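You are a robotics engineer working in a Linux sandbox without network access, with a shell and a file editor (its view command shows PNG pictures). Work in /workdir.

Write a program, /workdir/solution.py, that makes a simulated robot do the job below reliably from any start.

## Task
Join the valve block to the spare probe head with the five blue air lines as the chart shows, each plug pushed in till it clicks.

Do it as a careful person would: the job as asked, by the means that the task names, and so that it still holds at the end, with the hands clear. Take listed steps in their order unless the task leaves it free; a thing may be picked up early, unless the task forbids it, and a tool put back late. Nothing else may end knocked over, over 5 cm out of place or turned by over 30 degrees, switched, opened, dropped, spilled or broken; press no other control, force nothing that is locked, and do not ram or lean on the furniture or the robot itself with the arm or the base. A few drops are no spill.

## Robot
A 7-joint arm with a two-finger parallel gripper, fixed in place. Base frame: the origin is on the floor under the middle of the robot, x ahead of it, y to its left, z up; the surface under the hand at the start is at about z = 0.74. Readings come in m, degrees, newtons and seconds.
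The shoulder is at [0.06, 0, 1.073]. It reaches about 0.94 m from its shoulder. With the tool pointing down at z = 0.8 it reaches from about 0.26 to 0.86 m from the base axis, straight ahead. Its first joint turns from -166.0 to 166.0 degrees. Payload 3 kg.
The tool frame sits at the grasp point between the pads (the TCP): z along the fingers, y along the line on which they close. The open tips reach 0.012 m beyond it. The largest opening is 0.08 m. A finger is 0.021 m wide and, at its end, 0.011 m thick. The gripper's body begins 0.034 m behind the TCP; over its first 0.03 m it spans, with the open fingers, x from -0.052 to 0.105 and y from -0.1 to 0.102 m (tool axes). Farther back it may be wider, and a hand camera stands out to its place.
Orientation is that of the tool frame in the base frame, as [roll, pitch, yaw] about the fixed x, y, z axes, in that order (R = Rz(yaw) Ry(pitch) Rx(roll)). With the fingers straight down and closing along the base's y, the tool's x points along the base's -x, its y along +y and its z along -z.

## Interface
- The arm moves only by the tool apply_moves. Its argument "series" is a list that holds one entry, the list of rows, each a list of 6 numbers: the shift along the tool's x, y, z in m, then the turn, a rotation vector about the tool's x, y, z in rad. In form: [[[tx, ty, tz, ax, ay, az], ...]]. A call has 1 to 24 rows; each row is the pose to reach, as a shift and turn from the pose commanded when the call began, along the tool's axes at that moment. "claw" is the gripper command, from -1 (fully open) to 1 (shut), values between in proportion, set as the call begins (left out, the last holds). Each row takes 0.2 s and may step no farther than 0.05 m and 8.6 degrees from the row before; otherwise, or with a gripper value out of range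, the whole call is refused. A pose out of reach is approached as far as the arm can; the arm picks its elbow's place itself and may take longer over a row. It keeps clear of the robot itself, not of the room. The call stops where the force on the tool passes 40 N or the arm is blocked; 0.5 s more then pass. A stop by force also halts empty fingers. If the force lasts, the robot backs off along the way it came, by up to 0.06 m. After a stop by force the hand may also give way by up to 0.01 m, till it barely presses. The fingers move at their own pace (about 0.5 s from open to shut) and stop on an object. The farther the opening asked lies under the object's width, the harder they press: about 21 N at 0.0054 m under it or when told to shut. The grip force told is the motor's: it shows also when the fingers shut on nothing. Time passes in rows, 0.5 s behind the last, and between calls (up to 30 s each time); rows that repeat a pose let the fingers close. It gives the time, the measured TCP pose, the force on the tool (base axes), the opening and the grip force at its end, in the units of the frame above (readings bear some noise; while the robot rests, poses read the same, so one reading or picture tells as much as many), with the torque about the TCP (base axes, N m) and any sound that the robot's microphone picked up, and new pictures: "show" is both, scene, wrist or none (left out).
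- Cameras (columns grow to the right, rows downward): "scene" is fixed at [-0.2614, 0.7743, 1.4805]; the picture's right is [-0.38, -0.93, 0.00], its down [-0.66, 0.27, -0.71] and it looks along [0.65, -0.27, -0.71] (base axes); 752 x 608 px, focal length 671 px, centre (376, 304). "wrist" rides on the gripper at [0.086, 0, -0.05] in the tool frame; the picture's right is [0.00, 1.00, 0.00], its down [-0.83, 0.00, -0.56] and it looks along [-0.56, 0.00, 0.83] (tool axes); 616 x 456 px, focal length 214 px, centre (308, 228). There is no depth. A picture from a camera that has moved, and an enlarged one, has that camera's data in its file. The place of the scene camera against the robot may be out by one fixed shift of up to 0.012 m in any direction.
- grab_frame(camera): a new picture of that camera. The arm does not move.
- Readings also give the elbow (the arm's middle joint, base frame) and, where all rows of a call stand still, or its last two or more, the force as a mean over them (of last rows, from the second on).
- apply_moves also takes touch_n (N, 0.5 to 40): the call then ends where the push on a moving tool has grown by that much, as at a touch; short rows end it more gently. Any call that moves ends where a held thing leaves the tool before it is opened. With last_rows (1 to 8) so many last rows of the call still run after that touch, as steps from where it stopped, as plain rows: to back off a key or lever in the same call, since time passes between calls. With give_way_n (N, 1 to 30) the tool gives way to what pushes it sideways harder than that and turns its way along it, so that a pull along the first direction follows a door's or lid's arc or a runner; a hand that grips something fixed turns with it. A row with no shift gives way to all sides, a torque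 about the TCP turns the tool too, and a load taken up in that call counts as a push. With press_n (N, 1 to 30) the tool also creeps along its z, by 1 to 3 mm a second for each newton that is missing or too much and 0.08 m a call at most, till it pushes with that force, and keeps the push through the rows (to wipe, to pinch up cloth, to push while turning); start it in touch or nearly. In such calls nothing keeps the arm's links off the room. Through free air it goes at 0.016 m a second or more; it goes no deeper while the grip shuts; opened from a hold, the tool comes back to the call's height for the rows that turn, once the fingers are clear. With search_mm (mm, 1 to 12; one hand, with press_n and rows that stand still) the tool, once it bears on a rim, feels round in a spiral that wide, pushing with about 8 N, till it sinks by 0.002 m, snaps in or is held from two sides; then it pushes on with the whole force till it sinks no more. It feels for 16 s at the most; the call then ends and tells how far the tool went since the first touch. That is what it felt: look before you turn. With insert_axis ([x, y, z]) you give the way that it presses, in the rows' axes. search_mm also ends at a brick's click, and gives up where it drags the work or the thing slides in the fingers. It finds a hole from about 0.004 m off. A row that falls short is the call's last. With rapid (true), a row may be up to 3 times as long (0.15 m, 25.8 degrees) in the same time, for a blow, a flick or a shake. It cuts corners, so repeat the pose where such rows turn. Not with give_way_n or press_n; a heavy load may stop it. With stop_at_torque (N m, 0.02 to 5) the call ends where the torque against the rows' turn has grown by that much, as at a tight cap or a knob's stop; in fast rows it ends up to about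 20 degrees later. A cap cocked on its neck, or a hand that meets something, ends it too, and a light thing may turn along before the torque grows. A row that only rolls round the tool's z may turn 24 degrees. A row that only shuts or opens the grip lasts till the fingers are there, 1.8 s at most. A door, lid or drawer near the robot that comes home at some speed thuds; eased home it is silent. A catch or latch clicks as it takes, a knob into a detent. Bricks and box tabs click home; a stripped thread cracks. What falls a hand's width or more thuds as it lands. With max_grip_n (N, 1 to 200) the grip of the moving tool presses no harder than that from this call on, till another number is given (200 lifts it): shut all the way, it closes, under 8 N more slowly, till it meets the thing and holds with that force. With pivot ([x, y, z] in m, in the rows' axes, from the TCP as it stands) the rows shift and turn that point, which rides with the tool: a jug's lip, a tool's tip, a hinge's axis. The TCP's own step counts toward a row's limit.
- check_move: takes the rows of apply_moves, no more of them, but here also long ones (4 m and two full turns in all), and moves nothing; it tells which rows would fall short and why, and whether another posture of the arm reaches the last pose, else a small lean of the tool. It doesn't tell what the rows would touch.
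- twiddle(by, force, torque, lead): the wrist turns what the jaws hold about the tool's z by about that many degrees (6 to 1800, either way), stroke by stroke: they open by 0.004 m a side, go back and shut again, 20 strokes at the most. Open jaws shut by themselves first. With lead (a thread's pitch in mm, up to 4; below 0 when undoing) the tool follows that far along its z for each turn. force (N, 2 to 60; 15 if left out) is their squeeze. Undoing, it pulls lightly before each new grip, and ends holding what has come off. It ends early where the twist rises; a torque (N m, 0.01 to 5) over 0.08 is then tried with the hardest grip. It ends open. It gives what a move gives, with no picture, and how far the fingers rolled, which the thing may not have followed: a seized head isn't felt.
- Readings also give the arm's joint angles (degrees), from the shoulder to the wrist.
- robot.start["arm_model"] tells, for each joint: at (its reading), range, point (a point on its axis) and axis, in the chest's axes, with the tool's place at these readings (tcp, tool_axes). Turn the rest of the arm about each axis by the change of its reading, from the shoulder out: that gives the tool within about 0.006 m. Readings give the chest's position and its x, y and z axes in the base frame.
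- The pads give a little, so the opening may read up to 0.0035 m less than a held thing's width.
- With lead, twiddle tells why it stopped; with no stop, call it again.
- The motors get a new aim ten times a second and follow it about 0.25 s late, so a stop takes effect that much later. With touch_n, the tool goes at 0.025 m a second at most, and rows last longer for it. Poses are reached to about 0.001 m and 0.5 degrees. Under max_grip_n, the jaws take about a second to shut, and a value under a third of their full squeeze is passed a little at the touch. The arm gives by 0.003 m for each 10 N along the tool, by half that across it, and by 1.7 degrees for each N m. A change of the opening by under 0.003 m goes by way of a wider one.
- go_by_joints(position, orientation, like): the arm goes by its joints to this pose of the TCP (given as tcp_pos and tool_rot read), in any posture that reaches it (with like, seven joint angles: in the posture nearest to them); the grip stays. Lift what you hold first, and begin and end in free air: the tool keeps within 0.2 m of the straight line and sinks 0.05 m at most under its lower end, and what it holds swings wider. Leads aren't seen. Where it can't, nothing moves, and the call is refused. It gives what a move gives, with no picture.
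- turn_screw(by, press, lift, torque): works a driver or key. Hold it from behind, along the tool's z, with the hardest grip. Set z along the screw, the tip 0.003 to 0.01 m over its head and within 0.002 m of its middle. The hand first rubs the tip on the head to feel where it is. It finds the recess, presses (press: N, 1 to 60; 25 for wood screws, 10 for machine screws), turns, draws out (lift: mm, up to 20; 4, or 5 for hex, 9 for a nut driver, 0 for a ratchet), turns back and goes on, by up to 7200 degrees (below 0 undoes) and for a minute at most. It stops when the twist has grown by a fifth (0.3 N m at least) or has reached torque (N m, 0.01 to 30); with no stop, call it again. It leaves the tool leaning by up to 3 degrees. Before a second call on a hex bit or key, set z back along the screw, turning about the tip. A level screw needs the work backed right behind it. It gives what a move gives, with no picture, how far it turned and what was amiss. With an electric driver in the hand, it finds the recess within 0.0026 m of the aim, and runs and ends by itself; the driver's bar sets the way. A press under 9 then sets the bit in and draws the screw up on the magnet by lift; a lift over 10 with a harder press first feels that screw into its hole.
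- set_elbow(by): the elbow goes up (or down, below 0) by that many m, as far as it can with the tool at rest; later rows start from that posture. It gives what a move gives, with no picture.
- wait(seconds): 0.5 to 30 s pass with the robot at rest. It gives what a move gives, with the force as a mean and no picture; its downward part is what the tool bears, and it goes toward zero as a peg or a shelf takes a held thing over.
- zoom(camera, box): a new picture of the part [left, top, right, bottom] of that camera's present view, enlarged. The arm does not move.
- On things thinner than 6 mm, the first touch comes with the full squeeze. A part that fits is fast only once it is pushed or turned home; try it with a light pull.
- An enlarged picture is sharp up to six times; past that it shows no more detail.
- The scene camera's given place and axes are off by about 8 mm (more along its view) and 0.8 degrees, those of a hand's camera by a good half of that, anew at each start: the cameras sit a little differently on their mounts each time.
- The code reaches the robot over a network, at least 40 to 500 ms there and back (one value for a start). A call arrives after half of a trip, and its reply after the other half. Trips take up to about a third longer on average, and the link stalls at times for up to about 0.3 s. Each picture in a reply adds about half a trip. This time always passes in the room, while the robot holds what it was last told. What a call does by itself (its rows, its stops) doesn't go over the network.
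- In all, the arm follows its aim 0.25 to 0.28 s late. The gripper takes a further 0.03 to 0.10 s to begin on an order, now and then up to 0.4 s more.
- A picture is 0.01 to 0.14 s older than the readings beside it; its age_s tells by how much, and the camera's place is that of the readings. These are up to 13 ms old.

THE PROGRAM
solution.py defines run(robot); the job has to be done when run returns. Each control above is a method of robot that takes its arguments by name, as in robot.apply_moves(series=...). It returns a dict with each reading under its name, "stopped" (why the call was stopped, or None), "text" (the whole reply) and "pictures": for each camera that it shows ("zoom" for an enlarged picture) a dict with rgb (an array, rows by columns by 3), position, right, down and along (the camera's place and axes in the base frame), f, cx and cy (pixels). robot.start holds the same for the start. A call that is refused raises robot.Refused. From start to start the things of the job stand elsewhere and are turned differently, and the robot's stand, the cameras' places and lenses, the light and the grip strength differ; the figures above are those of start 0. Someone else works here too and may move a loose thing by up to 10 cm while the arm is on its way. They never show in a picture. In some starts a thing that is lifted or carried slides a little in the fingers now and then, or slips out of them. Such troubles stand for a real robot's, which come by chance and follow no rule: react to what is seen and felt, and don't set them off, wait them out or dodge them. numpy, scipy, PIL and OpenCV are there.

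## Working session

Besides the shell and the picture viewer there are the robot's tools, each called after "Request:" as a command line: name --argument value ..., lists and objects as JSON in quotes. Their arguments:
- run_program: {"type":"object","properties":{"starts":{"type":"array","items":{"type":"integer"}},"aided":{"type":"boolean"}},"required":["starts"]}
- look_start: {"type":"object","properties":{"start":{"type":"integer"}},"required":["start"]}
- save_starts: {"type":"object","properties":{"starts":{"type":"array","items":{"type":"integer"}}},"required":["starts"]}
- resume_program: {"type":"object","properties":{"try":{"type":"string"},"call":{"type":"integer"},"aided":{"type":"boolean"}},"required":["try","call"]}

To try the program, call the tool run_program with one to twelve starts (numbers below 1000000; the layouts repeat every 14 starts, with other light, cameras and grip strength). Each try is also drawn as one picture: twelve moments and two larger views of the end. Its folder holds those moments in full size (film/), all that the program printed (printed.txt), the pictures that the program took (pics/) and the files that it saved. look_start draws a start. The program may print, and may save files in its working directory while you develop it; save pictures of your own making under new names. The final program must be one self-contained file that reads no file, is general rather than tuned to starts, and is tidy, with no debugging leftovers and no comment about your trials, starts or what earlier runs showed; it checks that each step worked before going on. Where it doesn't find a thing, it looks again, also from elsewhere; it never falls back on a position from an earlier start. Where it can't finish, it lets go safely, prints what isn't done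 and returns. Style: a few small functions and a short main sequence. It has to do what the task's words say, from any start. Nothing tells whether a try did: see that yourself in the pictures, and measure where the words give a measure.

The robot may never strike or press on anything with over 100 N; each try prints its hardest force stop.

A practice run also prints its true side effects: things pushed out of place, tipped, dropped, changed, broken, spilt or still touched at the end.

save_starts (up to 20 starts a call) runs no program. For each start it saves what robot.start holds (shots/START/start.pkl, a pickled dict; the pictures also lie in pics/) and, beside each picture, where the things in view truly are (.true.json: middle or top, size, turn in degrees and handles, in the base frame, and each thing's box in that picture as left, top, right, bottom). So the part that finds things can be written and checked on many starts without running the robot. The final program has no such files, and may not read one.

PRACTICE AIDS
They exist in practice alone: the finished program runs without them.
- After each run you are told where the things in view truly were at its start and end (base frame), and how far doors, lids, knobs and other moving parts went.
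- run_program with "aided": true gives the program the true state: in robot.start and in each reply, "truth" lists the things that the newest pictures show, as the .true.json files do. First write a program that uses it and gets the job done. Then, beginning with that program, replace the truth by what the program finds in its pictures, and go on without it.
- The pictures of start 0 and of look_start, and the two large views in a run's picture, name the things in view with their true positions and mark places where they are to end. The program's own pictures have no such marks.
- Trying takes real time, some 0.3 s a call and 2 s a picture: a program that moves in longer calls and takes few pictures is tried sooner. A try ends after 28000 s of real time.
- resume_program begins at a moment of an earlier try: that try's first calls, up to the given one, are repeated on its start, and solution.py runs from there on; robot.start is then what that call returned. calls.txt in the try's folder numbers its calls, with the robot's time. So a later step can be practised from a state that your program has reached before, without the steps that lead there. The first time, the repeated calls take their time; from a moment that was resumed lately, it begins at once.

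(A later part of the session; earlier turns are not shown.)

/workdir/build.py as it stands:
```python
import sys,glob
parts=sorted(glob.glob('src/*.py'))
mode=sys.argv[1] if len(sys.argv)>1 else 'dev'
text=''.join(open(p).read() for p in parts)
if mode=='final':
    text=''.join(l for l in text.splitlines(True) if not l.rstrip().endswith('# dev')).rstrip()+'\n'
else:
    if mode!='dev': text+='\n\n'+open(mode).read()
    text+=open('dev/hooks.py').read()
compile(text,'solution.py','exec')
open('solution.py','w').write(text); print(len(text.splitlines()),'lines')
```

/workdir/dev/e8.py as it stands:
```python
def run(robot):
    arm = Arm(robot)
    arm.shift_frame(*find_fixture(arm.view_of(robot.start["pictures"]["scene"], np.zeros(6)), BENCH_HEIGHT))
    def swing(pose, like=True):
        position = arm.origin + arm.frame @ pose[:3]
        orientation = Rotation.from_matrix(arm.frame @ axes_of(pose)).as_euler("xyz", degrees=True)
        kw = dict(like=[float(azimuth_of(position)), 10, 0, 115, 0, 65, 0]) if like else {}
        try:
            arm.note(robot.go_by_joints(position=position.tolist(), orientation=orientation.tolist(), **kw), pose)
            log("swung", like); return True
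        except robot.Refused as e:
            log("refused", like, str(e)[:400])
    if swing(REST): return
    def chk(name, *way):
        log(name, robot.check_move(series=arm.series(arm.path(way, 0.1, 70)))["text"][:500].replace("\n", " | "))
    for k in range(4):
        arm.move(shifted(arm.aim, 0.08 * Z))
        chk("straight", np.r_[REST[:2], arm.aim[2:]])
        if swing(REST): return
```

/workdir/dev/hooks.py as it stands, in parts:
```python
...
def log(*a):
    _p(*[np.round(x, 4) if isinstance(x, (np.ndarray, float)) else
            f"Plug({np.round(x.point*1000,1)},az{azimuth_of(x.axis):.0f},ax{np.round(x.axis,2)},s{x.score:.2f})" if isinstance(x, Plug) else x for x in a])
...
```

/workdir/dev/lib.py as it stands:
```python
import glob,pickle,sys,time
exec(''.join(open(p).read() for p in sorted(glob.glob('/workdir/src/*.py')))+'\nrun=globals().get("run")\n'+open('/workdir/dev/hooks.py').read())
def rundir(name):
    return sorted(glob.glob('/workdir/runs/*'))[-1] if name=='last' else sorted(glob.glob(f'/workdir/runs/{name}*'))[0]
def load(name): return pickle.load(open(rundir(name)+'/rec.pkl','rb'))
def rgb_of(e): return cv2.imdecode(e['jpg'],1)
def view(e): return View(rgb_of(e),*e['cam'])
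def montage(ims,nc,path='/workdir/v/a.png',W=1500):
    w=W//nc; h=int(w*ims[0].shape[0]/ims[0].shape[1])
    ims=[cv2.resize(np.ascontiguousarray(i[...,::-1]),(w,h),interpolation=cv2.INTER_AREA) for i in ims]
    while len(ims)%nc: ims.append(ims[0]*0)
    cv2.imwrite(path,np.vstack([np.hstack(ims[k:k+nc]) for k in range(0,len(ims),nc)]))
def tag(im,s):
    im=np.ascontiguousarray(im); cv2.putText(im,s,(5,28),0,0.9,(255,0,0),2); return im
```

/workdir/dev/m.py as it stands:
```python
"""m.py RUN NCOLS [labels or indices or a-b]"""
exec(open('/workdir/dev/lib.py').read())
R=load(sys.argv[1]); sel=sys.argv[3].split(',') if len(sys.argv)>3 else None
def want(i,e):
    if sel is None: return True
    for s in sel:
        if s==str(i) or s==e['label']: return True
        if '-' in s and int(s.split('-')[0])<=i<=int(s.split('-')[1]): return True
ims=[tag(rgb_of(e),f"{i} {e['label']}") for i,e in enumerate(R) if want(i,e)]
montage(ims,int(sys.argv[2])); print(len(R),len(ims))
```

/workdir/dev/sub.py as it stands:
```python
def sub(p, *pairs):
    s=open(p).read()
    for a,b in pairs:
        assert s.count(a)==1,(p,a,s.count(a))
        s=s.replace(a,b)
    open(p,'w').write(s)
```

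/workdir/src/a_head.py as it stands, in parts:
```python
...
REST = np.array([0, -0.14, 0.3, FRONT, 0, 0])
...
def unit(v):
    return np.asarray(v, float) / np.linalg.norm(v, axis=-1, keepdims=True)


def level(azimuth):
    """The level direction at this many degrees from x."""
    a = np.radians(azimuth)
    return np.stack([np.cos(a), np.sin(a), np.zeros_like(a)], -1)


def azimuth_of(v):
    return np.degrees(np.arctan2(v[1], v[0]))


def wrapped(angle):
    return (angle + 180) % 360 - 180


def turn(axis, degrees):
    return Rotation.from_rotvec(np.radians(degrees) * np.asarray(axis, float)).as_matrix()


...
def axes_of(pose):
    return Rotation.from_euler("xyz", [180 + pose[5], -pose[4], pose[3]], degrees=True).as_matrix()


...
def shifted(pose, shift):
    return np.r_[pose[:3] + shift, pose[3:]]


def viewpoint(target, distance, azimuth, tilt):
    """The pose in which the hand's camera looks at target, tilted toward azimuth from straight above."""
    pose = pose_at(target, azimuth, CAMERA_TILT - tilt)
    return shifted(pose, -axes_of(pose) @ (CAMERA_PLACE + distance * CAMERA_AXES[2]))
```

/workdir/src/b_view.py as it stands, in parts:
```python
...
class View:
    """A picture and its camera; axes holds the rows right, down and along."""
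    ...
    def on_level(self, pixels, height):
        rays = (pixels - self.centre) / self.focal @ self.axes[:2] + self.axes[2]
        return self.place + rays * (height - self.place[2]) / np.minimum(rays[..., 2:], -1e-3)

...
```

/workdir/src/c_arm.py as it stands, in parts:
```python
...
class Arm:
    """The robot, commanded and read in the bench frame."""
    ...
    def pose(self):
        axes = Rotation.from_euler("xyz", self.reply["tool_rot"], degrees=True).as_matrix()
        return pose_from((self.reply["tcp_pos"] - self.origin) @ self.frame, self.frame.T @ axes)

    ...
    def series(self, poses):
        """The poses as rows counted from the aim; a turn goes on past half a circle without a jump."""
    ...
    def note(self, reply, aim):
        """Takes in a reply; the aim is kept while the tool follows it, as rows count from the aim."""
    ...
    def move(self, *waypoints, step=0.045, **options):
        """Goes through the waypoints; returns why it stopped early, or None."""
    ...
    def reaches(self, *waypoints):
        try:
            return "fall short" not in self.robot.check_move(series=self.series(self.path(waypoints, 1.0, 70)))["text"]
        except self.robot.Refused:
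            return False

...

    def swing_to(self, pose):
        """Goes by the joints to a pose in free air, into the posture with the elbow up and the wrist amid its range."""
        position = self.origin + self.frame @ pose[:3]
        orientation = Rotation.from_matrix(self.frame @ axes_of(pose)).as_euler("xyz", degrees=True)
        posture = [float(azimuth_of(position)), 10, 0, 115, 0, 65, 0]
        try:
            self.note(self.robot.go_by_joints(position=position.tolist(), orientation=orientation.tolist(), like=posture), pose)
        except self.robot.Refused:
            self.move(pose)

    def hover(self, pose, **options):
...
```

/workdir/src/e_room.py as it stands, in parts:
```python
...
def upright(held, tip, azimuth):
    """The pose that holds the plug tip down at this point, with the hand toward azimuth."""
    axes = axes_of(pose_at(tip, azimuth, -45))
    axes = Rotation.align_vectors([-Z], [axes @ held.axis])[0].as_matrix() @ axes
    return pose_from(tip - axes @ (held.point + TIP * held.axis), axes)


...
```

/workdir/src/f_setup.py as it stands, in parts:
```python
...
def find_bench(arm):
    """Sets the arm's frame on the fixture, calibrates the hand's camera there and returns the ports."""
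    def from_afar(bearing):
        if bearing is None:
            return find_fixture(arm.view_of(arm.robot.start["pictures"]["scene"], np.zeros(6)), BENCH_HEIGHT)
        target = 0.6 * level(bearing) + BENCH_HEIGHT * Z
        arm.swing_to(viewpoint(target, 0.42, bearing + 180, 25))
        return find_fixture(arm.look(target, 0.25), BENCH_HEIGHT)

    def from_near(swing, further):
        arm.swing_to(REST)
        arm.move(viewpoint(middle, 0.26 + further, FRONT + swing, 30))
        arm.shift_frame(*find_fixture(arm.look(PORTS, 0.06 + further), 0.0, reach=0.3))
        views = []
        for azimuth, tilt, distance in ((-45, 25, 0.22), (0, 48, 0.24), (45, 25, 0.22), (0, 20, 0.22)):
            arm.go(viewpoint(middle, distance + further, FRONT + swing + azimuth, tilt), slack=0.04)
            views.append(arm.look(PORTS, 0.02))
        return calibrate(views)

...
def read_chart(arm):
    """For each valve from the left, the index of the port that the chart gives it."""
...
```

Request:
run_program --starts '[13]'

```text
start 13: the program ran to its end; ended at 14 s after 7 calls; force stops 0; side effects: none; picture: runs/029_start13/film.png
truly, at the start (base frame, m): blue air line middle [0.017, 0.456, 0.743]; air line plug middle [-0.101, 0.576, 0.746], turned 138.0 degrees; air line plug middle [0.131, 0.331, 0.746], turned 129.0 degrees; blue air line middle [0.049, 0.5, 0.743]; air line plug middle [-0.079, 0.611, 0.746], turned 136.0 degrees; air line plug middle [0.172, 0.384, 0.746], turned 130.0 degrees; blue air line middle [0.02, 0.586, 0.743]; air line plug middle [-0.1, 0.705, 0.746], turned 132.0 degrees; air line plug middle [0.136, 0.463, 0.746], turned 127.0 degrees; blue air line middle [0.15, 0.555, 0.743]; air line plug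 middle [0.021, 0.662, 0.746], turned 127.0 degrees; air line plug middle [0.275, 0.442, 0.746], turned 114.0 degrees; blue air line middle [0.036, 0.599, 0.746]; air line plug middle [0.007, 0.746, 0.746], turned 134.0 degrees; air line plug middle [-0.041, 0.464, 0.746], turned -135.0 degrees; air line chart middle [0.34, 0.829, 0.953], turned -45.0 degrees
truly, at the end (base frame, m): blue air line middle [0.017, 0.456, 0.743]; air line plug middle [-0.101, 0.576, 0.746], turned 138.0 degrees; air line plug middle [0.131, 0.331, 0.746], turned 129.0 degrees; blue air line middle [0.049, 0.5, 0.743]; air line plug middle [-0.079, 0.611, 0.746], turned 136.0 degrees; air line plug middle [0.172, 0.384, 0.746], turned 130.0 degrees; blue air line middle [0.02, 0.586, 0.743]; air line plug middle [-0.1, 0.705, 0.746], turned 132.0 degrees; air line plug middle [0.136, 0.463, 0.746], turned 127.0 degrees; blue air line middle [0.15, 0.555, 0.743]; air line plug middle [0.021, 0.662, 0.746], turned 127.0 degrees; air line plug middle [0.275, 0.442, 0.746], turned 114.0 degrees; blue air line middle [0.036, 0.599, 0.746]; air line plug middle [0.007, 0.746, 0.746], turned 134.0 degrees; air line plug middle [-0.041, 0.464, 0.746], turned -135.0 degrees
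real time 13
```

```bash
cd /workdir && d=$(ls -d runs/* | tail -1); cut -c1-220 $d/log.txt; python dev/m.py last 2
```

```text
  [6 run] [ 222.7  508.4 1222.9] [6 0 0] miss 0.7 0.3 F [ 0.4 -0.6 -0.1] gap 79.9 q [76, -5, -4, 102, 0, 83, -114] el 1.4
  [8 run] [ 250.   499.7 1249.4] [45  0  0] miss 0.7 0.1 F [ 0.4 -0.5  0.2] gap 79.9 q [75, -4, -6, 97, 0, 87, -156] el 1.39
  [10 run] [ 250.   499.9 1248.5] [ 45 -45   0] miss 1.5 0.2 F [-1.2 -0.4  0.1] gap 79.9 q [64, 36, -5, 41, 23, 146, -152] el 1.28
  [11 run] [ 250.4  499.6 1249.2] [ 45 -49   0] miss 1.0 11.5 F [-0.5  0.  -0.4] gap 79.9 q [62, 45, -4, 26, 29, 154, -146] el 1.24 out of reach, approached as far as the arm can: row 1 (row 1: the arm is stretched; shor
  <pic 0 run>
  [13 run] [ 230.1  507.3 1248.5] [ 47 -49   0] miss 301.9 32.7 F [-1.2  0.5 -0.3] gap 79.9 q [50, 47, 38, 29, 7, 151, -134] el 1.24 out of reach, approached as far as the arm can: row 1 (row 1: the arm is stretched; sho
  <pic 1 run>
2 2
```

View /workdir/v/a.png

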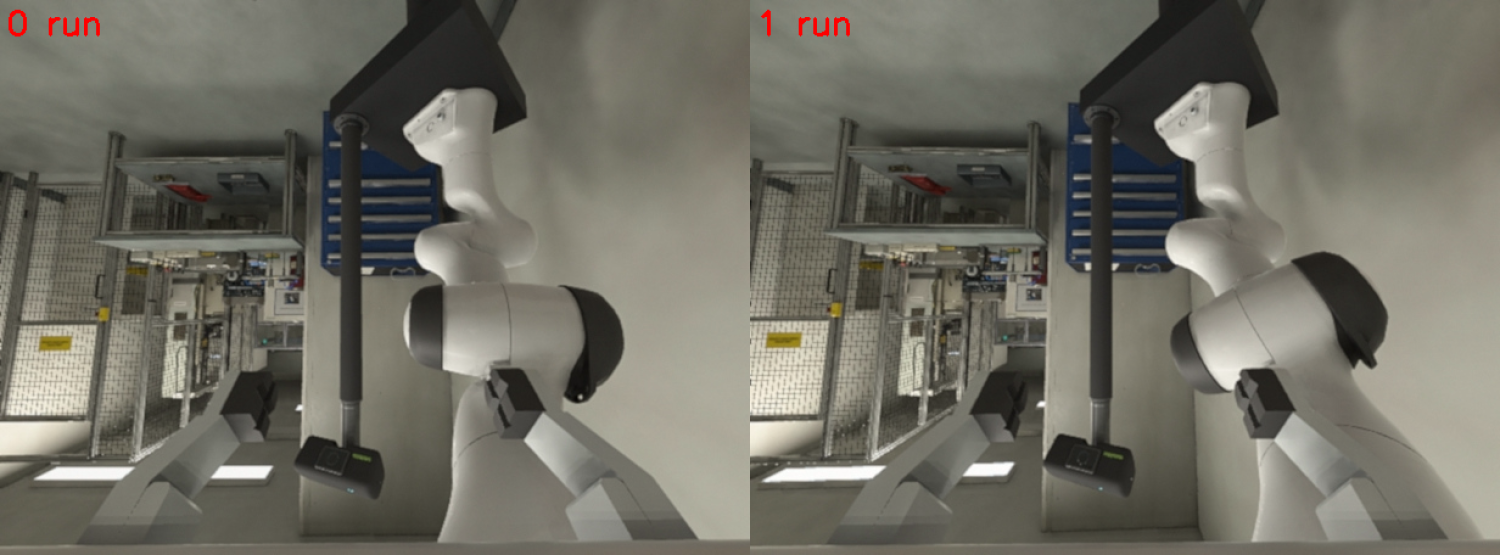

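```bash
cd /workdir && cat > /tmp/t36.py <<'EOF'
exec(open('/workdir/dev/lib.py').read())
def V(p): return View(p['rgb'],np.array(p['position']),np.array([p['right'],p['down'],p['along']]),p['f'],np.array([p['cx'],p['cy']]))
px={27:(178,158),58:(675-500,113),5:(1103-1000,160),44:(95,448-370),9:(612-500,488-370),16:(1100-1000,470-370)}
for n,p in px.items():
    s=pickle.load(open(f'shots/{n}/start.pkl','rb')); v=V(s['pictures']['wrist'])
    m=v.on_level(np.array(p)*616/500,0.745)
    P=np.array(s['arm_model']['point'])+[0,0,1.0733]
    e,w=P[3],P[4]; d=unit((w-e)[:2]); r=(m-e)[:2]
    print(n,'mast',m.round(3),'elbow',e.round(3),'wrist',w.round(3),'tcp',np.round(s['tcp_pos'],3),'mast left of forearm by',round(d[0]*r[1]-d[1]*r[0],3),'at',round(r@d/np.linalg.norm((w-e)[:2]),2))
EOF
python /tmp/t36.py; python - <<'EOF'
import cv2,numpy as np
a=cv2.imread('/workdir/shots/58/pics/000_scene.png'); b=cv2.imread('/workdir/shots/58/pics/000_wrist.png')
cv2.imwrite('/workdir/v/a.png',np.hstack([cv2.resize(a,(700,560)),cv2.resize(b,(756,560))]))
EOF
```

```text
27 mast [-0.163  0.176  0.745] elbow [-0.051 -0.088  1.368] wrist [-0.212  0.25   1.247] tcp [-0.241  0.332  1.04 ] mast left of forearm by -0.013 at 0.77
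58 mast [-0.172  0.176  0.745] elbow [-0.091 -0.117  1.338] wrist [-0.169  0.268  1.343] tcp [-0.176  0.356  1.136] mast left of forearm by 0.022 at 0.77
5 mast [-0.169  0.178  0.745] elbow [0.141 0.216 1.305] wrist [-0.169  0.448  1.236] tcp [-0.246  0.49   1.029] mast left of forearm by 0.216 at 0.58
44 mast [-0.162  0.174  0.745] elbow [0.003 0.017 1.394] wrist [-0.078  0.389  1.3  ] tcp [-0.094  0.476  1.093] mast left of forearm by 0.128 at 0.49
9 mast [-0.169  0.173  0.745] elbow [0.038 0.046 1.396] wrist [-0.131  0.379  1.276] tcp [-0.171  0.458  1.069] mast left of forearm by 0.127 at 0.55
16 mast [-0.164  0.168  0.745] elbow [0.023 0.03  1.396] wrist [-0.104  0.384  1.283] tcp [-0.132  0.467  1.076] mast left of forearm by 0.129 at 0.52
```

```bash
cd /workdir && python - <<'EOF'
s=open('dev/e8.py').read()
s=s[:s.index('    for k in range(4):')]+'''    def small():
        for a in range(0, 360, 45):
            t = robot.check_move(series=arm.series([shifted(arm.aim, k * 0.04 * level(float(a)) @ arm.frame) for k in range(1, 7)]))["text"]
            log(a, t[:110])
    small()
    for k in range(2):
        r = robot.set_elbow(by=0.1); arm.note(r, arm.aim); log(r["elbow"])
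        chk("straight", np.r_[REST[:2], arm.aim[2:]])
        if swing(REST): return
    if swing(arm.aim): swing(REST); return
    for d in (0.02, 0.05, 0.1):
        if swing(shifted(arm.aim, d * unit([1, 1, 0]) @ arm.frame)): swing(REST); return
'''
open('dev/e8.py','w').write(s)
EOF
python build.py dev/e8.py
```

```text
1209 lines
```

Request:
run_program --starts '[27,58]'

```text
start 27: the program ran to its end; ended at 8 s after 17 calls; force stops 0; side effects: none; picture: runs/030_start27/film.png
truly, at the start (base frame, m): blue air line middle [0.017, 0.456, 0.743]; air line plug middle [-0.101, 0.576, 0.746], turned 138.0 degrees; air line plug middle [0.131, 0.331, 0.746], turned 129.0 degrees; blue air line middle [0.049, 0.5, 0.743]; air line plug middle [-0.079, 0.611, 0.746], turned 136.0 degrees; air line plug middle [0.172, 0.384, 0.746], turned 130.0 degrees; blue air line middle [0.02, 0.586, 0.743]; air line plug middle [-0.1, 0.705, 0.746], turned 132.0 degrees; air line plug middle [0.136, 0.463, 0.746], turned 127.0 degrees; blue air line middle [0.15, 0.555, 0.743]; air line plug middle [0.021, 0.662, 0.746], turned 127.0 degrees; air line plug middle [0.275, 0.442, 0.746], turned 114.0 degrees; blue air line middle [0.036, 0.599, 0.746]; air line plug middle [0.007, 0.746, 0.746], turned 134.0 degrees; air line plug middle [-0.041, 0.464, 0.746], turned -135.0 degrees
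truly, at the end (base frame, m): blue air line middle [0.017, 0.456, 0.743]; air line plug middle [-0.101, 0.576, 0.746], turned 138.0 degrees; air line plug middle [0.131, 0.331, 0.746], turned 129.0 degrees; blue air line middle [0.049, 0.5, 0.743]; air line plug middle [-0.079, 0.611, 0.746], turned 136.0 degrees; air line plug middle [0.172, 0.384, 0.746], turned 130.0 degrees; blue air line middle [0.02, 0.586, 0.743]; air line plug middle [-0.1, 0.705, 0.746], turned 132.0 degrees; air line plug middle [0.136, 0.463, 0.746], turned 127.0 degrees; blue air line middle [0.15, 0.555, 0.743]; air line plug middle [0.021, 0.662, 0.746], turned 127.0 degrees; air line plug middle [0.275, 0.442, 0.746], turned 114.0 degrees; blue air line middle [0.036, 0.599, 0.746]; air line plug middle [0.007, 0.746, 0.746], turned 134.0 degrees; air line plug middle [-0.041, 0.464, 0.746], turned -135.0 degrees
real time 16

start 58: the program ran to its end; ended at 10 s after 17 calls; force stops 0; side effects: none; picture: runs/030_start58/film.png
truly, at the start (base frame, m): blue air line middle [0.003, 0.46, 0.743]; air line plug middle [-0.117, 0.579, 0.746], turned 132.0 degrees; air line plug middle [0.119, 0.338, 0.746], turned 127.0 degrees; blue air line middle [0.07, 0.468, 0.743]; air line plug middle [-0.042, 0.594, 0.746], turned 129.0 degrees; air line plug middle [0.177, 0.338, 0.746], turned 123.0 degrees; blue air line middle [0.043, 0.537, 0.743]; air line plug middle [-0.075, 0.658, 0.746], turned 132.0 degrees; air line plug middle [0.157, 0.413, 0.746], turned 126.0 degrees; blue air line middle [0.099, 0.558, 0.743]; air line plug middle [-0.028, 0.669, 0.746], turned 136.0 degrees; air line plug middle [0.222, 0.442, 0.746], turned 130.0 degrees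; blue air line middle [0.196, 0.651, 0.743]; air line plug middle [0.061, 0.753, 0.746], turned 31.0 degrees; air line plug middle [0.327, 0.545, 0.747], turned -77.0 degrees
truly, at the end (base frame, m): blue air line middle [0.003, 0.46, 0.743]; air line plug middle [-0.117, 0.579, 0.746], turned 132.0 degrees; air line plug middle [0.119, 0.338, 0.746], turned 127.0 degrees; blue air line middle [0.07, 0.468, 0.743]; air line plug middle [-0.042, 0.594, 0.746], turned 129.0 degrees; air line plug middle [0.177, 0.338, 0.746], turned 123.0 degrees; blue air line middle [0.043, 0.537, 0.743]; air line plug middle [-0.075, 0.658, 0.746], turned 132.0 degrees; air line plug middle [0.157, 0.413, 0.746], turned 126.0 degrees; blue air line middle [0.099, 0.558, 0.743]; air line plug middle [-0.028, 0.669, 0.746], turned 136.0 degrees; air line plug middle [0.222, 0.442, 0.746], turned 130.0 degrees; blue air line middle [0.196, 0.651, 0.743]; air line plug middle [0.061, 0.753, 0.746], turned 31.0 degrees; air line plug middle [0.327, 0.545, 0.747], turned -77.0 degrees
real time 18
```

```bash
cd /workdir && for d in $(ls -d runs/* | tail -2); do echo $d; cut -c1-260 $d/log.txt; done
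```

```text
runs/030_start27
refused True it found no way there; nothing moved
0 would fall short: row 2, 3, 4, 5, 6 (row 2: the arm would meet the robot's body; short by 0.03 m and 0.0 degre
45 would fall short: row 4 (row 4: the arm would meet the robot's body; short by 0.01 m and 0.0 degrees; another 
90 every row is in reach
135 every row is in reach
180 every row is in reach
225 every row is in reach
270 would fall short: row 2, 3, 4, 5, 6 (row 2: the arm would meet the robot's body; short by 0.04 m and 0.0 degre
315 would fall short: row 1, 2, 3, 4, 5, 6 (row 1: the arm would meet the robot's body; short by 0.03 m and 0.0 de
  [4 run] [ -74.9 -527.2  299.7] [-135    0    0] miss 0.1 0.0 F [-0.1  0.5  0. ] gap 79.8 q [71, -29, 58, 139, 28, 61, 111] el 1.37 out of reach, approached as far as the arm can: row 1
[-0.0454, -0.0812, 1.3694]
straight would fall short: row 2, 3, 4 (row 2: the arm would meet the robot's body; short by 0.05 m and 0.0 degrees; another posture of the arm reaches the last pose)
refused True it found no way there; nothing moved
  [5 run] [ -74.9 -527.3  299.6] [-135    0    0] miss 0.2 0.0 F [ 0.8 -0.6  0.2] gap 79.8 q [76, -25, 53, 139, 23, 59, 114] el 1.38 out of reach, approached as far as the arm can: row 1
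[-0.0238, -0.0695, 1.3819]
straight would fall short: row 2, 3, 4 (row 2: the arm would meet the robot's body; short by 0.05 m and 0.0 degrees; another posture of the arm reaches the last pose)
refused True it found no way there; nothing moved
  [8 swing] [ -74.7 -527.1  299.5] [-135    0    0] miss 0.3 0.2 F [ 0.3 -0.3  0.6] gap 79.8 q [42, -74, 69, 134, 64, 93, 85] el 1.19
swung True
refused True it found no way there; nothing moved
runs/030_start58
refused True it found no way there; nothing moved
0 would fall short: row 3, 4, 5, 6 (row 3: the arm would meet the robot's body; short by 0.007 m and 0.0 degrees
45 would fall short: row 6 (row 6: the arm would meet the robot's body; short by 0.03 m and 0.0 degrees; another 
90 would fall short: row 5, 6 (row 5: the arm would meet the robot's body; short by 0.004 m and 0.0 degrees; anot
135 every row is in reach
180 every row is in reach
225 every row is in reach
270 would fall short: row 1, 2, 3, 4, 5, 6 (row 1: the arm would meet the robot's body; short by 0.02 m and 0.0 de
315 would fall short: row 1, 2, 3, 4, 5, 6 (row 1: the arm would meet the robot's body; short by 0.017 m and 0.0 d
  [5 run] [ -87.2 -436.1  396. ] [-136    0    0] miss 0.1 0.0 F [ 0.2 -0.8 -0.5] gap 79.9 q [58, -43, 52, 131, 33, 80, 95] el 1.34 out of reach, approached as far as the arm can: row 1
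[-0.0909, -0.1165, 1.3397]
straight would fall short: row 2, 3, 4 (row 2: the arm would meet the robot's body; short by 0.076 m and 0.0 degrees; another posture of the arm reaches the last pose)
refused True it found no way there; nothing moved
  [7 run] [ -87.2 -436.1  396. ] [-136    0    0] miss 0.0 0.0 F [0.5 0.2 0. ] gap 79.9 q [58, -43, 52, 131, 33, 80, 95] el 1.34 out of reach, approached as far as the arm can: row 1
[-0.0909, -0.1165, 1.3397]
straight would fall short: row 2, 3, 4 (row 2: the arm would meet the robot's body; short by 0.076 m and 0.0 degrees; another posture of the arm reaches the last pose)
refused True it found no way there; nothing moved
  [10 swing] [ -87.4 -436.4  396.1] [-136    0    0] miss 0.3 0.2 F [ 0.   0.  -0.1] gap 79.9 q [38, -66, 58, 128, 51, 97, 80] el 1.25
swung True
refused True it found no way there; nothing moved
```

```bash
cd /workdir && python - <<'EOF'
exec(open('dev/sub.py').read())
sub('src/c_arm.py',
('''    def swing_to(self, pose):
        """Goes by the joints to a pose in free air, into the posture with the elbow up and the wrist amid its range."""
        position = self.origin + self.frame @ pose[:3]
        orientation = Rotation.from_matrix(self.frame @ axes_of(pose)).as_euler("xyz", degrees=True)
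        posture = [float(azimuth_of(position)), 10, 0, 115, 0, 65, 0]
        try:
            self.note(self.robot.go_by_joints(position=position.tolist(), orientation=orientation.tolist(), like=posture), pose)
        except self.robot.Refused:
            self.move(pose)
''','''    def swing(self, position, axes, posture):
        """Goes by the joints to a pose in the base frame, near this posture; returns whether a way was found."""
        orientation = Rotation.from_matrix(axes).as_euler("xyz", degrees=True)
        try:
            self.reply = self.robot.go_by_joints(position=position.tolist(), orientation=orientation.tolist(), like=posture.tolist())
        except self.robot.Refused as why:  # dev
            log("refused", np.round(posture), str(why)[:80])  # dev
            return False  # dev
        except self.robot.Refused:
            return False
        self.note(self.reply, self.pose)
        return True

    def tool_at(self, posture):
        """The tool's place and axes in the base frame at these joint angles."""
        model = self.robot.start["arm_model"]
        place, axes = np.array(model["tcp"]), np.array(model["tool_axes"]).T
        for point, axis, change in list(zip(model["point"], model["axis"], posture - model["at"]))[::-1]:
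            place, axes = point + turn(axis, change) @ (place - point), turn(axis, change) @ axes
        return self.reply["chest position"] + place, axes

    def come_round(self, bearing):
        """Brings an arm that lies beyond the mast on its stand to this bearing, by standing it upright."""
        here = np.array(self.reply["joint angles"])
        aside = here + [25 * np.sign(here[0] + here[2] - bearing), 0, 0, 0, 0, 0, 0]
        postures = [here, aside, [aside[0], -10, aside[2], 25, 0, 30, aside[6]],
                    [bearing, -10, 0, 25, 0, 30, 0], [bearing, -15, 0, 115, 0, 80, 0]]
        for first, last in zip(postures, postures[1:]):
            for posture in np.linspace(first, last, 4)[1:]:
                self.swing(*self.tool_at(posture), posture)

    def swing_to(self, pose):
        """Goes to a pose in free air, into the posture with the elbow up and the wrist amid its range."""
        position = self.origin + self.frame @ pose[:3]
        goal = position, self.frame @ axes_of(pose), np.array([azimuth_of(position), 10, 0, 115, 0, 65, 0])
        if not self.swing(*goal) and not self.reaches(pose):
            self.come_round(azimuth_of(position))
            self.swing(*goal)
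        self.move(pose)
'''))
EOF
cat > dev/e10.py <<'EOF'
def run(robot):
    arm = Arm(robot)
    find_bench(arm); print(read_chart(arm))
EOF
python build.py dev/e10.py; cat > /tmp/t37.py <<'EOF'
exec(open('/workdir/dev/lib.py').read())
class R: pass
a=pickle.load(open('shots/27/start.pkl','rb')); b=pickle.load(open('shots/3/start.pkl','rb'))
r=R(); r.start=a; arm=Arm(r)
print([k for k in a if k!='pictures'])
p,ax=arm.tool_at(np.array(b['joint angles'])); print(p,b['tcp_pos'],Rotation.from_matrix(ax).as_euler('xyz',degrees=True),b['tool_rot'])
b=pickle.load(open('shots/5/start.pkl','rb')); q=np.array(b['joint angles'])+[0,0,0,0,20,0,50]; r2=R(); r2.start=b; print(arm.tool_at(q),Arm(r2).tool_at(q))
EOF
python /tmp/t37.py
```

```text
1215 lines
['stopped', 'text', 'time', 'tcp_pos', 'tool_rot', 'wrist_force', 'moment', 'finger_gap', 'finger_force', 'joint angles', 'elbow', 'chest position', 'chest axes', 'arm_model']
[0.32127148 0.36310424 1.09339675] [0.3219, 0.3633, 1.0932] [-179.95534731    0.00095261 -179.88325306] [-180.0, 0.0, 180.0]
(array([-0.27662749,  0.44044499,  1.03867988]), array([[-0.5648063 ,  0.80773012, -0.16901484],
       [ 0.81380792,  0.51123703, -0.27632147],
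       [-0.13678657, -0.29361371, -0.94608706]])) (array([-0.27663214,  0.44061303,  1.03831376]), array([[-0.56454619,  0.8078922 , -0.16910902],
       [ 0.81396787,  0.51093268, -0.27641292],
       [-0.1369085 , -0.29369716, -0.9460434 ]]))
```

Request:
run_program --starts '[27,58]'

```text
start 27: the program ran to its end; ended at 41 s after 30 calls; force stops 0; side effects: none; picture: runs/031_start27/film.png
truly, at the start (base frame, m): blue air line middle [0.017, 0.456, 0.743]; air line plug middle [-0.101, 0.576, 0.746], turned 138.0 degrees; air line plug middle [0.131, 0.331, 0.746], turned 129.0 degrees; blue air line middle [0.049, 0.5, 0.743]; air line plug middle [-0.079, 0.611, 0.746], turned 136.0 degrees; air line plug middle [0.172, 0.384, 0.746], turned 130.0 degrees; blue air line middle [0.02, 0.586, 0.743]; air line plug middle [-0.1, 0.705, 0.746], turned 132.0 degrees; air line plug middle [0.136, 0.463, 0.746], turned 127.0 degrees; blue air line middle [0.15, 0.555, 0.743]; air line plug middle [0.021, 0.662, 0.746], turned 127.0 degrees; air line plug middle [0.275, 0.442, 0.746], turned 114.0 degrees; blue air line middle [0.036, 0.599, 0.746]; air line plug middle [0.007, 0.746, 0.746], turned 134.0 degrees; air line plug middle [-0.041, 0.464, 0.746], turned -135.0 degrees
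truly, at the end (base frame, m): blue air line middle [0.017, 0.456, 0.743]; air line plug middle [-0.101, 0.576, 0.746], turned 138.0 degrees; air line plug middle [0.131, 0.331, 0.746], turned 129.0 degrees; blue air line middle [0.049, 0.5, 0.743]; air line plug middle [-0.079, 0.611, 0.746], turned 136.0 degrees; air line plug middle [0.172, 0.384, 0.746], turned 130.0 degrees; blue air line middle [0.02, 0.586, 0.743]; air line plug middle [-0.1, 0.705, 0.746], turned 132.0 degrees; air line plug middle [0.136, 0.463, 0.746], turned 127.0 degrees; blue air line middle [0.15, 0.555, 0.743]; air line plug middle [0.021, 0.662, 0.746], turned 127.0 degrees; air line plug middle [0.275, 0.442, 0.746], turned 114.0 degrees; blue air line middle [0.036, 0.599, 0.746]; air line plug middle [0.007, 0.746, 0.746], turned 134.0 degrees; air line plug middle [-0.041, 0.464, 0.746], turned -135.0 degrees; air line chart middle [0.34, 0.829, 0.953], turned -45.0 degrees
[6 8 5 9 7]
real time 45

start 58: the program ran to its end; ended at 44 s after 30 calls; force stops 0; side effects: none; picture: runs/031_start58/film.png
truly, at the start (base frame, m): blue air line middle [0.003, 0.46, 0.743]; air line plug middle [-0.117, 0.579, 0.746], turned 132.0 degrees; air line plug middle [0.119, 0.338, 0.746], turned 127.0 degrees; blue air line middle [0.07, 0.468, 0.743]; air line plug middle [-0.042, 0.594, 0.746], turned 129.0 degrees; air line plug middle [0.177, 0.338, 0.746], turned 123.0 degrees; blue air line middle [0.043, 0.537, 0.743]; air line plug middle [-0.075, 0.658, 0.746], turned 132.0 degrees; air line plug middle [0.157, 0.413, 0.746], turned 126.0 degrees; blue air line middle [0.099, 0.558, 0.743]; air line plug middle [-0.028, 0.669, 0.746], turned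 136.0 degrees; air line plug middle [0.222, 0.442, 0.746], turned 130.0 degrees; blue air line middle [0.196, 0.651, 0.743]; air line plug middle [0.061, 0.753, 0.746], turned 31.0 degrees; air line plug middle [0.327, 0.545, 0.747], turned -77.0 degrees
truly, at the end (base frame, m): blue air line middle [0.003, 0.46, 0.743]; air line plug middle [0.119, 0.338, 0.746], turned 127.0 degrees; blue air line middle [0.07, 0.468, 0.743]; air line plug middle [-0.042, 0.594, 0.746], turned 129.0 degrees; air line plug middle [0.177, 0.338, 0.746], turned 123.0 degrees; blue air line middle [0.043, 0.537, 0.743]; air line plug middle [0.157, 0.413, 0.746], turned 126.0 degrees; blue air line middle [0.099, 0.558, 0.743]; air line plug middle [0.222, 0.442, 0.746], turned 130.0 degrees; blue air line middle [0.196, 0.651, 0.743]; air line plug middle [0.061, 0.753, 0.746], turned 31.0 degrees; air line plug middle [0.327, 0.545, 0.747], turned -77.0 degrees; air line chart middle [0.388, 0.791, 0.953], turned -45.0 degrees; connecting rod middle [0.413, 0.404, 0.75], turned -45.0 degrees; rod cap middle [0.305, 0.296, 0.754], turned -45.0 degrees; bearing shell middle [0.252, 0.257, 0.75], turned -45.0 degrees
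[6 8 5 9 7]
real time 48
```

```bash
cd /workdir && for d in $(ls -d runs/* | tail -2); do echo $d; cut -c1-200 $d/log.txt | head -18; done
```

```text
runs/031_start27
  [1 rise] [-240.9  332.4 1049.7] [180   0   0] miss 0.3 0.0 F [ 0.4 -0.2  0.1] gap 79.8 q [69, -31, 58, 138, 29, 63, 109] el 1.37
refused [ 81.  10.   0. 115.   0.  65.   0.] it found no way there; nothing moved
  [3 swing] [ -73.5 -592.8  309.6] [-126    0    0] miss 0.0 0.0 F [-0.4  0.7  0.4] gap 79.8 q [77, -31, 59, 138, 30, 63, 109] el 1.37
  [5 swing] [ -61.9 -657.   309.5] [-118    0    0] miss 0.0 0.0 F [ 0.2 -0.2 -0.2] gap 79.8 q [85, -32, 59, 138, 30, 64, 109] el 1.36
  [6 swing] [ -41.9 -719.1  309.8] [-110    0    0] miss 0.0 0.0 F [-0.3 -0.6 -0.3] gap 79.8 q [93, -32, 59, 138, 30, 64, 109] el 1.36
  [8 swing] [-157.2 -849.3  636.9] [-89  11 -39] miss 0.0 0.0 F [ 0.6  0.4 -0.2] gap 79.8 q [91, -26, 60, 100, 22, 53, 108] el 1.38
  [10 swing] [ -59.1 -868.5 1000.5] [-70  13 -84] miss 0.0 0.0 F [ 0.7 -0.1 -0.3] gap 79.8 q [91, -18, 60, 62, 12, 42, 108] el 1.39
  [12 swing] [ 216.6 -739.5 1235.3] [ -60    6 -130] miss 0.0 0.0 F [ 0.4  0.2 -0.3] gap 79.8 q [90, -13, 53, 26, 12, 30, 106] el 1.39
  [14 swing] [ 195.9 -630.3 1248.2] [-109  -19 -136] miss 0.0 0.0 F [-0.   0.4 -0.2] gap 79.8 q [89, -11, 37, 26, 4, 29, 71] el 1.4
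  [15 swing] [ 225.3 -525.7 1256.5] [-166  -38 -152] miss 0.0 0.0 F [ 0.8 -0.1 -0.7] gap 79.8 q [87, -11, 18, 27, 1, 29, 36] el 1.4
  [17 swing] [ 295.5 -445.  1259.6] [126 -45 180] miss 0.0 0.0 F [-1.   0.1 -0.1] gap 79.8 q [83, -11, -1, 28, -2, 29, 0] el 1.4
  [19 swing] [ 119.9 -204.8 1083.1] [ 156  -90 -150] miss 0.0 0.0 F [ 1.1 -0.7 -0.2] gap 79.8 q [79, -12, 1, 55, 1, 46, 0] el 1.4
  [20 swing] [  45.  -102.1  775.4] [-54 -45   0] miss 0.0 0.0 F [ 0.4 -0.8 -0.2] gap 79.8 q [75, -13, 5, 85, 2, 63, -1] el 1.4
  [22 swing] [  90.6 -163.9  467.1] [-54   0   0] miss 0.0 0.0 F [-0.3 -0.4  0. ] gap 79.8 q [79, -15, 2, 115, 1, 80, 0] el 1.4
  [24 swing] [   0.1 -139.9  299.4] [-90   0   0] miss 0.0 0.0 F [-0.1 -0.3 -0.2] gap 79.8 q [105, 3, -18, 120, 1, 57, 42] el 1.38
  [25 swing_to] [   0.1 -139.8  300.5] [-90   0   0] miss 0.5 0.4 F [ 0.  0. -1.] gap 79.8 q [105, 3, -18, 119, 1, 58, 41] el 1.38
  [27 from_near] [ -0.5  -0.5 242.7] [-90   4   0] miss 0.6 0.3 F [ 0.6  0.1 -0.8] gap 79.8 q [93, 28, -17, 94, 11, 64, 27] el 1.32
  <pic 0 from_near>
runs/031_start58
  [1 rise] [-176.5  355.7 1146.2] [180   0   0] miss 0.3 0.0 F [-0.5  1.1 -0.7] gap 79.9 q [58, -43, 52, 130, 33, 82, 95] el 1.34
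refused [ 80.  10.   0. 115.   0.  65.   0.] it found no way there; nothing moved
refused [ 66. -43.  52. 130.  33.  82.  95.] it found no way there; nothing moved
refused [ 74. -43.  52. 130.  33.  82.  95.] it found no way there; nothing moved
  [6 swing] [ -85.5 -621.2  405.5] [-111    0    0] miss 0.0 0.0 F [-0.3  0.1  0.6] gap 79.9 q [82, -44, 52, 130, 34, 82, 94] el 1.34
  [8 swing] [-199.  -697.2  698.3] [-94   0 -40] miss 0.0 0.0 F [ 0.8 -0.4  0.4] gap 79.9 q [81, -33, 52, 94, 23, 66, 94] el 1.37
  [10 swing] [-121.3 -720.1 1025.1] [-86  -3 -85] miss 0.0 0.0 F [-0.5 -1.1 -0.5] gap 79.9 q [80, -22, 52, 60, 13, 48, 94] el 1.38
  [12 swing] [ 136.3 -643.4 1240.5] [ -88   -4 -131] miss 0.0 0.0 F [-0.3 -0.4 -1. ] gap 79.9 q [76, -12, 51, 25, 10, 30, 92] el 1.39
  [14 swing] [ 151.2 -556.2 1250.7] [-130  -25 -139] miss 0.0 0.0 F [-0.1  0.2  0.1] gap 79.9 q [76, -10, 36, 24, 4, 30, 62] el 1.39
  [16 swing] [ 192.6 -476.6 1257. ] [-179  -39 -155] miss 0.0 0.0 F [0.4 0.3 0.5] gap 79.9 q [76, -9, 20, 23, 2, 31, 31] el 1.39
  [18 swing] [ 256.5 -416.3 1258.7] [124 -45 180] miss 0.0 0.0 F [-0.4 -0.4  0.1] gap 79.9 q [74, -8, 2, 22, 4, 31, -1] el 1.4
  [19 swing] [  92.1 -171.  1083.7] [ 149  -90 -155] miss 0.0 0.0 F [ 0.9 -0.2  0.3] gap 79.9 q [76, -12, 2, 55, 2, 46, 0] el 1.4
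  [21 swing] [ 20.6 -65.6 774.4] [-56 -45   0] miss 0.0 0.0 F [ 0.   0.1 -0.5] gap 79.9 q [77, -14, 2, 85, 1, 63, 0] el 1.4
  [23 swing] [  63.1 -129.   466.9] [-56   0   0] miss 0.0 0.0 F [-0.2 -0.5  0.5] gap 79.9 q [80, -15, 0, 115, 0, 80, 0] el 1.4
  [25 swing] [  -0.  -140.2  299.3] [-90   0   0] miss 0.0 0.0 F [ 0.1  0.1 -0.2] gap 79.9 q [54, -6, 31, 129, 3, 56, 38] el 1.39
  [26 swing_to] [  -0.  -139.8  300.6] [-90   0  -1] miss 0.6 0.5 F [ 0.3  0.6 -0.2] gap 79.9 q [54, -6, 31, 129, 4, 56, 38] el 1.4
  [28 from_near] [ -0.8   1.2 244.6] [-90   4   0] miss 2.4 0.1 F [-0.1 -0.4  0.5] gap 79.9 q [49, 22, 31, 104, -10, 60, 39] el 1.34
  <pic 0 from_near>
```

```bash
cd /workdir && python - <<'EOF'
exec(open('dev/sub.py').read())
sub('src/c_arm.py',
('''    def come_round(self, bearing):
        """Brings an arm that lies beyond the mast on its stand to this bearing, by standing it upright."""
        here = np.array(self.reply["joint angles"])
        aside = here + [25 * np.sign(here[0] + here[2] - bearing), 0, 0, 0, 0, 0, 0]
''','''    def come_round(self, pose):
        """Brings an arm that lies beyond the mast on its stand round to the pose's side, by standing it upright."""
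        here, bearing = np.array(self.reply["joint angles"]), azimuth_of(self.origin + self.frame @ pose[:3])
        aside = here + [33 * np.sign(wrapped(azimuth_of(self.reply["tcp_pos"]) - bearing)), 0, 0, 0, 0, 0, 0]
'''),
('''        """Goes to a pose in free air, into the posture with the elbow up and the wrist amid its range."""
        position = self.origin + self.frame @ pose[:3]
        goal = position, self.frame @ axes_of(pose), np.array([azimuth_of(position), 10, 0, 115, 0, 65, 0])
        if not self.swing(*goal) and not self.reaches(pose):
            self.come_round(azimuth_of(position))
            self.swing(*goal)
        self.move(pose)
''','''        """Goes to a pose in free air, with the elbow up and the wrist amid its range; returns whether it got there."""
        position = self.origin + self.frame @ pose[:3]
        posture = np.array([azimuth_of(position), 10, 0, 115, 0, 65, 0])
        return self.swing(position, self.frame @ axes_of(pose), posture) or (self.reaches(pose) and not self.move(pose))
'''))
sub('src/f_setup.py',
('''    def from_afar(bearing):
''','''    def enter(pose):
        if not arm.swing_to(pose):
            arm.come_round(pose)
            arm.swing_to(pose)

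    def from_afar(bearing):
'''),
('arm.swing_to(viewpoint(target, 0.42, bearing + 180, 25))','enter(viewpoint(target, 0.42, bearing + 180, 25))'),
('''        arm.swing_to(REST)
''','''        enter(REST)
'''))
EOF
for s in 26 32; do grep -A14 -B4 -m1 "^wiggle" runs/025_start$s/log.txt | sed -E 's/ q \[.*el [0-9.]+//' | cut -c1-130; echo; done; grep -h -B1 -A4 "^regrip" runs/025_start*/log.txt | grep "regrip\|take\|draw" | sed -E 's/ q \[.*el [0-9.]+//' | cut -c1-130; python - <<'EOF'
exec(open('/workdir/dev/lib.py').read())
ims=[]
for s in (26,32):
    R=load(f'025_start{s}'); k=[i for i,e in enumerate(R) if e['label']=='push_home']
    ims+=[tag(rgb_of(R[i]),f'{s} {i}') for i in [k[0]-1]+k[:2]]
montage(ims,3)
EOF
```

```text
  [691 push_home] [-66.9  84.  139.2] [-105  -45    0] miss 3.1 0.3 F [ 0.9 -1.1  7.7] gap 10.4
  [692 push_home] [-67.   84.1 138.4] [-105  -45    0] miss 5.3 0.4 F [ 0.9 -2.2 10.6] gap 10.4
  [694 push_home] [-67.   84.  137.9] [-105  -46   -1] miss 7.8 0.5 F [ 0.1 -0.6 12.6] gap 10.4
  [695 push_home] [-66.8  83.9 135.9] [-105  -46   -1] miss 8.8 0.7 F [ 0.9 -1.3 15.5] gap 10.4
wiggle
  <pic 81 push_home>
  [699 push_home] [-67.   83.9 135.8] [-105  -46   -1] miss 8.7 0.6 F [ 0.1 -2.9 15.5] gap 10.4
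  [701 push_home] [-67.   83.8 135.7] [-105  -46    0] miss 11.6 0.8 F [ 0.8 -3.9 20.8] gap 10.4
wiggle
  <pic 82 push_home>
  [705 push_home] [-67.3  84.1 135.1] [-105  -46    0] miss 11.0 0.6 F [ 2.  -5.9 19.9] gap 10.4 heard: snap
push -0.0 -0.3 -8.7 19.9 True
  [706 insert] [-67.3  84.2 135.2] [-105  -45    0] miss 3.0 0.3 F [ 0.8 -1.   5.5] gap 10.4
  [709 insert] [-67.   83.7 137.5] [-105  -45    0] miss 5.3 0.3 F [ 0.  -0.1  0.1] gap 22.5
  [712 insert] [-75.5  50.  152.6] [-105  -45    0] miss 0.7 0.2 F [-0.2  0.5  0.4] gap 22.5
  [714 insert] [-84.8  21.7 251.7] [-105  -15    0] miss 1.5 0.3 F [-0.4 -0.4 -0.4] gap 22.5
  [716 check_ports] [   1.7 -139.   298.9] [-90   0   0] miss 2.3 0.1 F [-0.6  0.1 -0.5] gap 22.5
  [718 hover] [ -1.    2.2 274.7] [-90  -1   0] miss 1.8 0.2 F [ 0.8 -0.1 -0.9] gap 22.5
  <pic 83 check_ports>

  [722 push_home] [-67.   83.3 140.1] [-105  -45    0] miss 3.8 0.2 F [ 1.1 -1.4  7.3] gap 10.3
  [723 push_home] [-66.9  83.3 138.9] [-105  -45    0] miss 5.6 0.1 F [ 1.5 -4.2 10. ] gap 10.3
  [725 push_home] [-67.1  83.4 137.5] [-105  -45    0] miss 7.2 0.3 F [ 3.5 -3.9 12.5] gap 10.3
  [726 push_home] [-67.2  83.6 135.9] [-105  -45    0] miss 8.6 0.5 F [ 3.6 -4.3 14.8] gap 10.3
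wiggle
  <pic 88 push_home>
  [730 push_home] [-67.3  83.4 135.8] [-105  -45    0] miss 8.5 0.6 F [ 2.6 -3.6 15.7] gap 10.3
  [732 push_home] [-67.3  83.4 135.7] [-105  -46    0] miss 11.4 0.7 F [ 3.  -4.1 19.5] gap 10.3
wiggle
  <pic 89 push_home>
  [736 push_home] [-67.3  83.6 135.5] [-105  -46    0] miss 11.2 0.8 F [ 3.4 -4.4 21.3] gap 10.3 heard: snap
push 0.4 -0.2 -8.5 21.3 True
  [737 insert] [-67.5  83.6 136.8] [-105  -45    0] miss 3.7 0.3 F [ 0.8 -1.4  6.9] gap 10.3
  [739 insert] [-67.5  83.4 136.4] [-105  -45    0] miss 3.3 0.2 F [-0.3 -0.3  0.1] gap 22.6
  [741 insert] [-76.5  50.  153.3] [-105  -45    0] miss 0.5 0.1 F [ 0.1  0.6 -0.1] gap 22.6
  [744 insert] [-83.6  20.6 252.7] [-105  -15    0] miss 0.7 0.3 F [-0.6  0.7 -0.2] gap 22.6
  [745 check_ports] [  -1.  -140.5  301. ] [-90   0   0] miss 1.5 0.3 F [ 0.4 -0.3  0.5] gap 22.6
  [746 hover] [  -0.5 -139.8  299.9] [-90   0   0] miss 0.6 0.3 F [ 0.5 -0.9 -0.1] gap 22.6
  [748 swing_to] [   0.4 -140.   299.8] [-90   0   0] miss 0.4 0.3 F [-0.1 -0.1 -0.2] gap 22.6

regrip 0.012
  [121 draw] [ 102.8 -191.2   45.9] [-113   35    0] miss 1.9 0.1 F [ 0.7  0.  -0.4] gap 10.8
regrip 0.0116
  [173 draw] [  71.2 -183.5   47.6] [-115   47    0] miss 1.2 0.2 F [ 0.8  0.1 -0.1] gap 10.5
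regrip 0.012
  [288 draw] [  56.4 -177.4   45.5] [-125   51    0] miss 0.7 0.1 F [0.3 0.1 0.3] gap 10.7
regrip 0.0133
  [285 draw] [ 116.1 -159.5   45.6] [-111   43    0] miss 0.5 0.2 F [ 0.6 -0.6 -0.1] gap 13.5
regrip 0.012
  [325 draw] [  57.9 -153.1   45.7] [-130   45    0] miss 0.9 0.0 F [-0.4 -0.3 -0.6] gap 13.7
```

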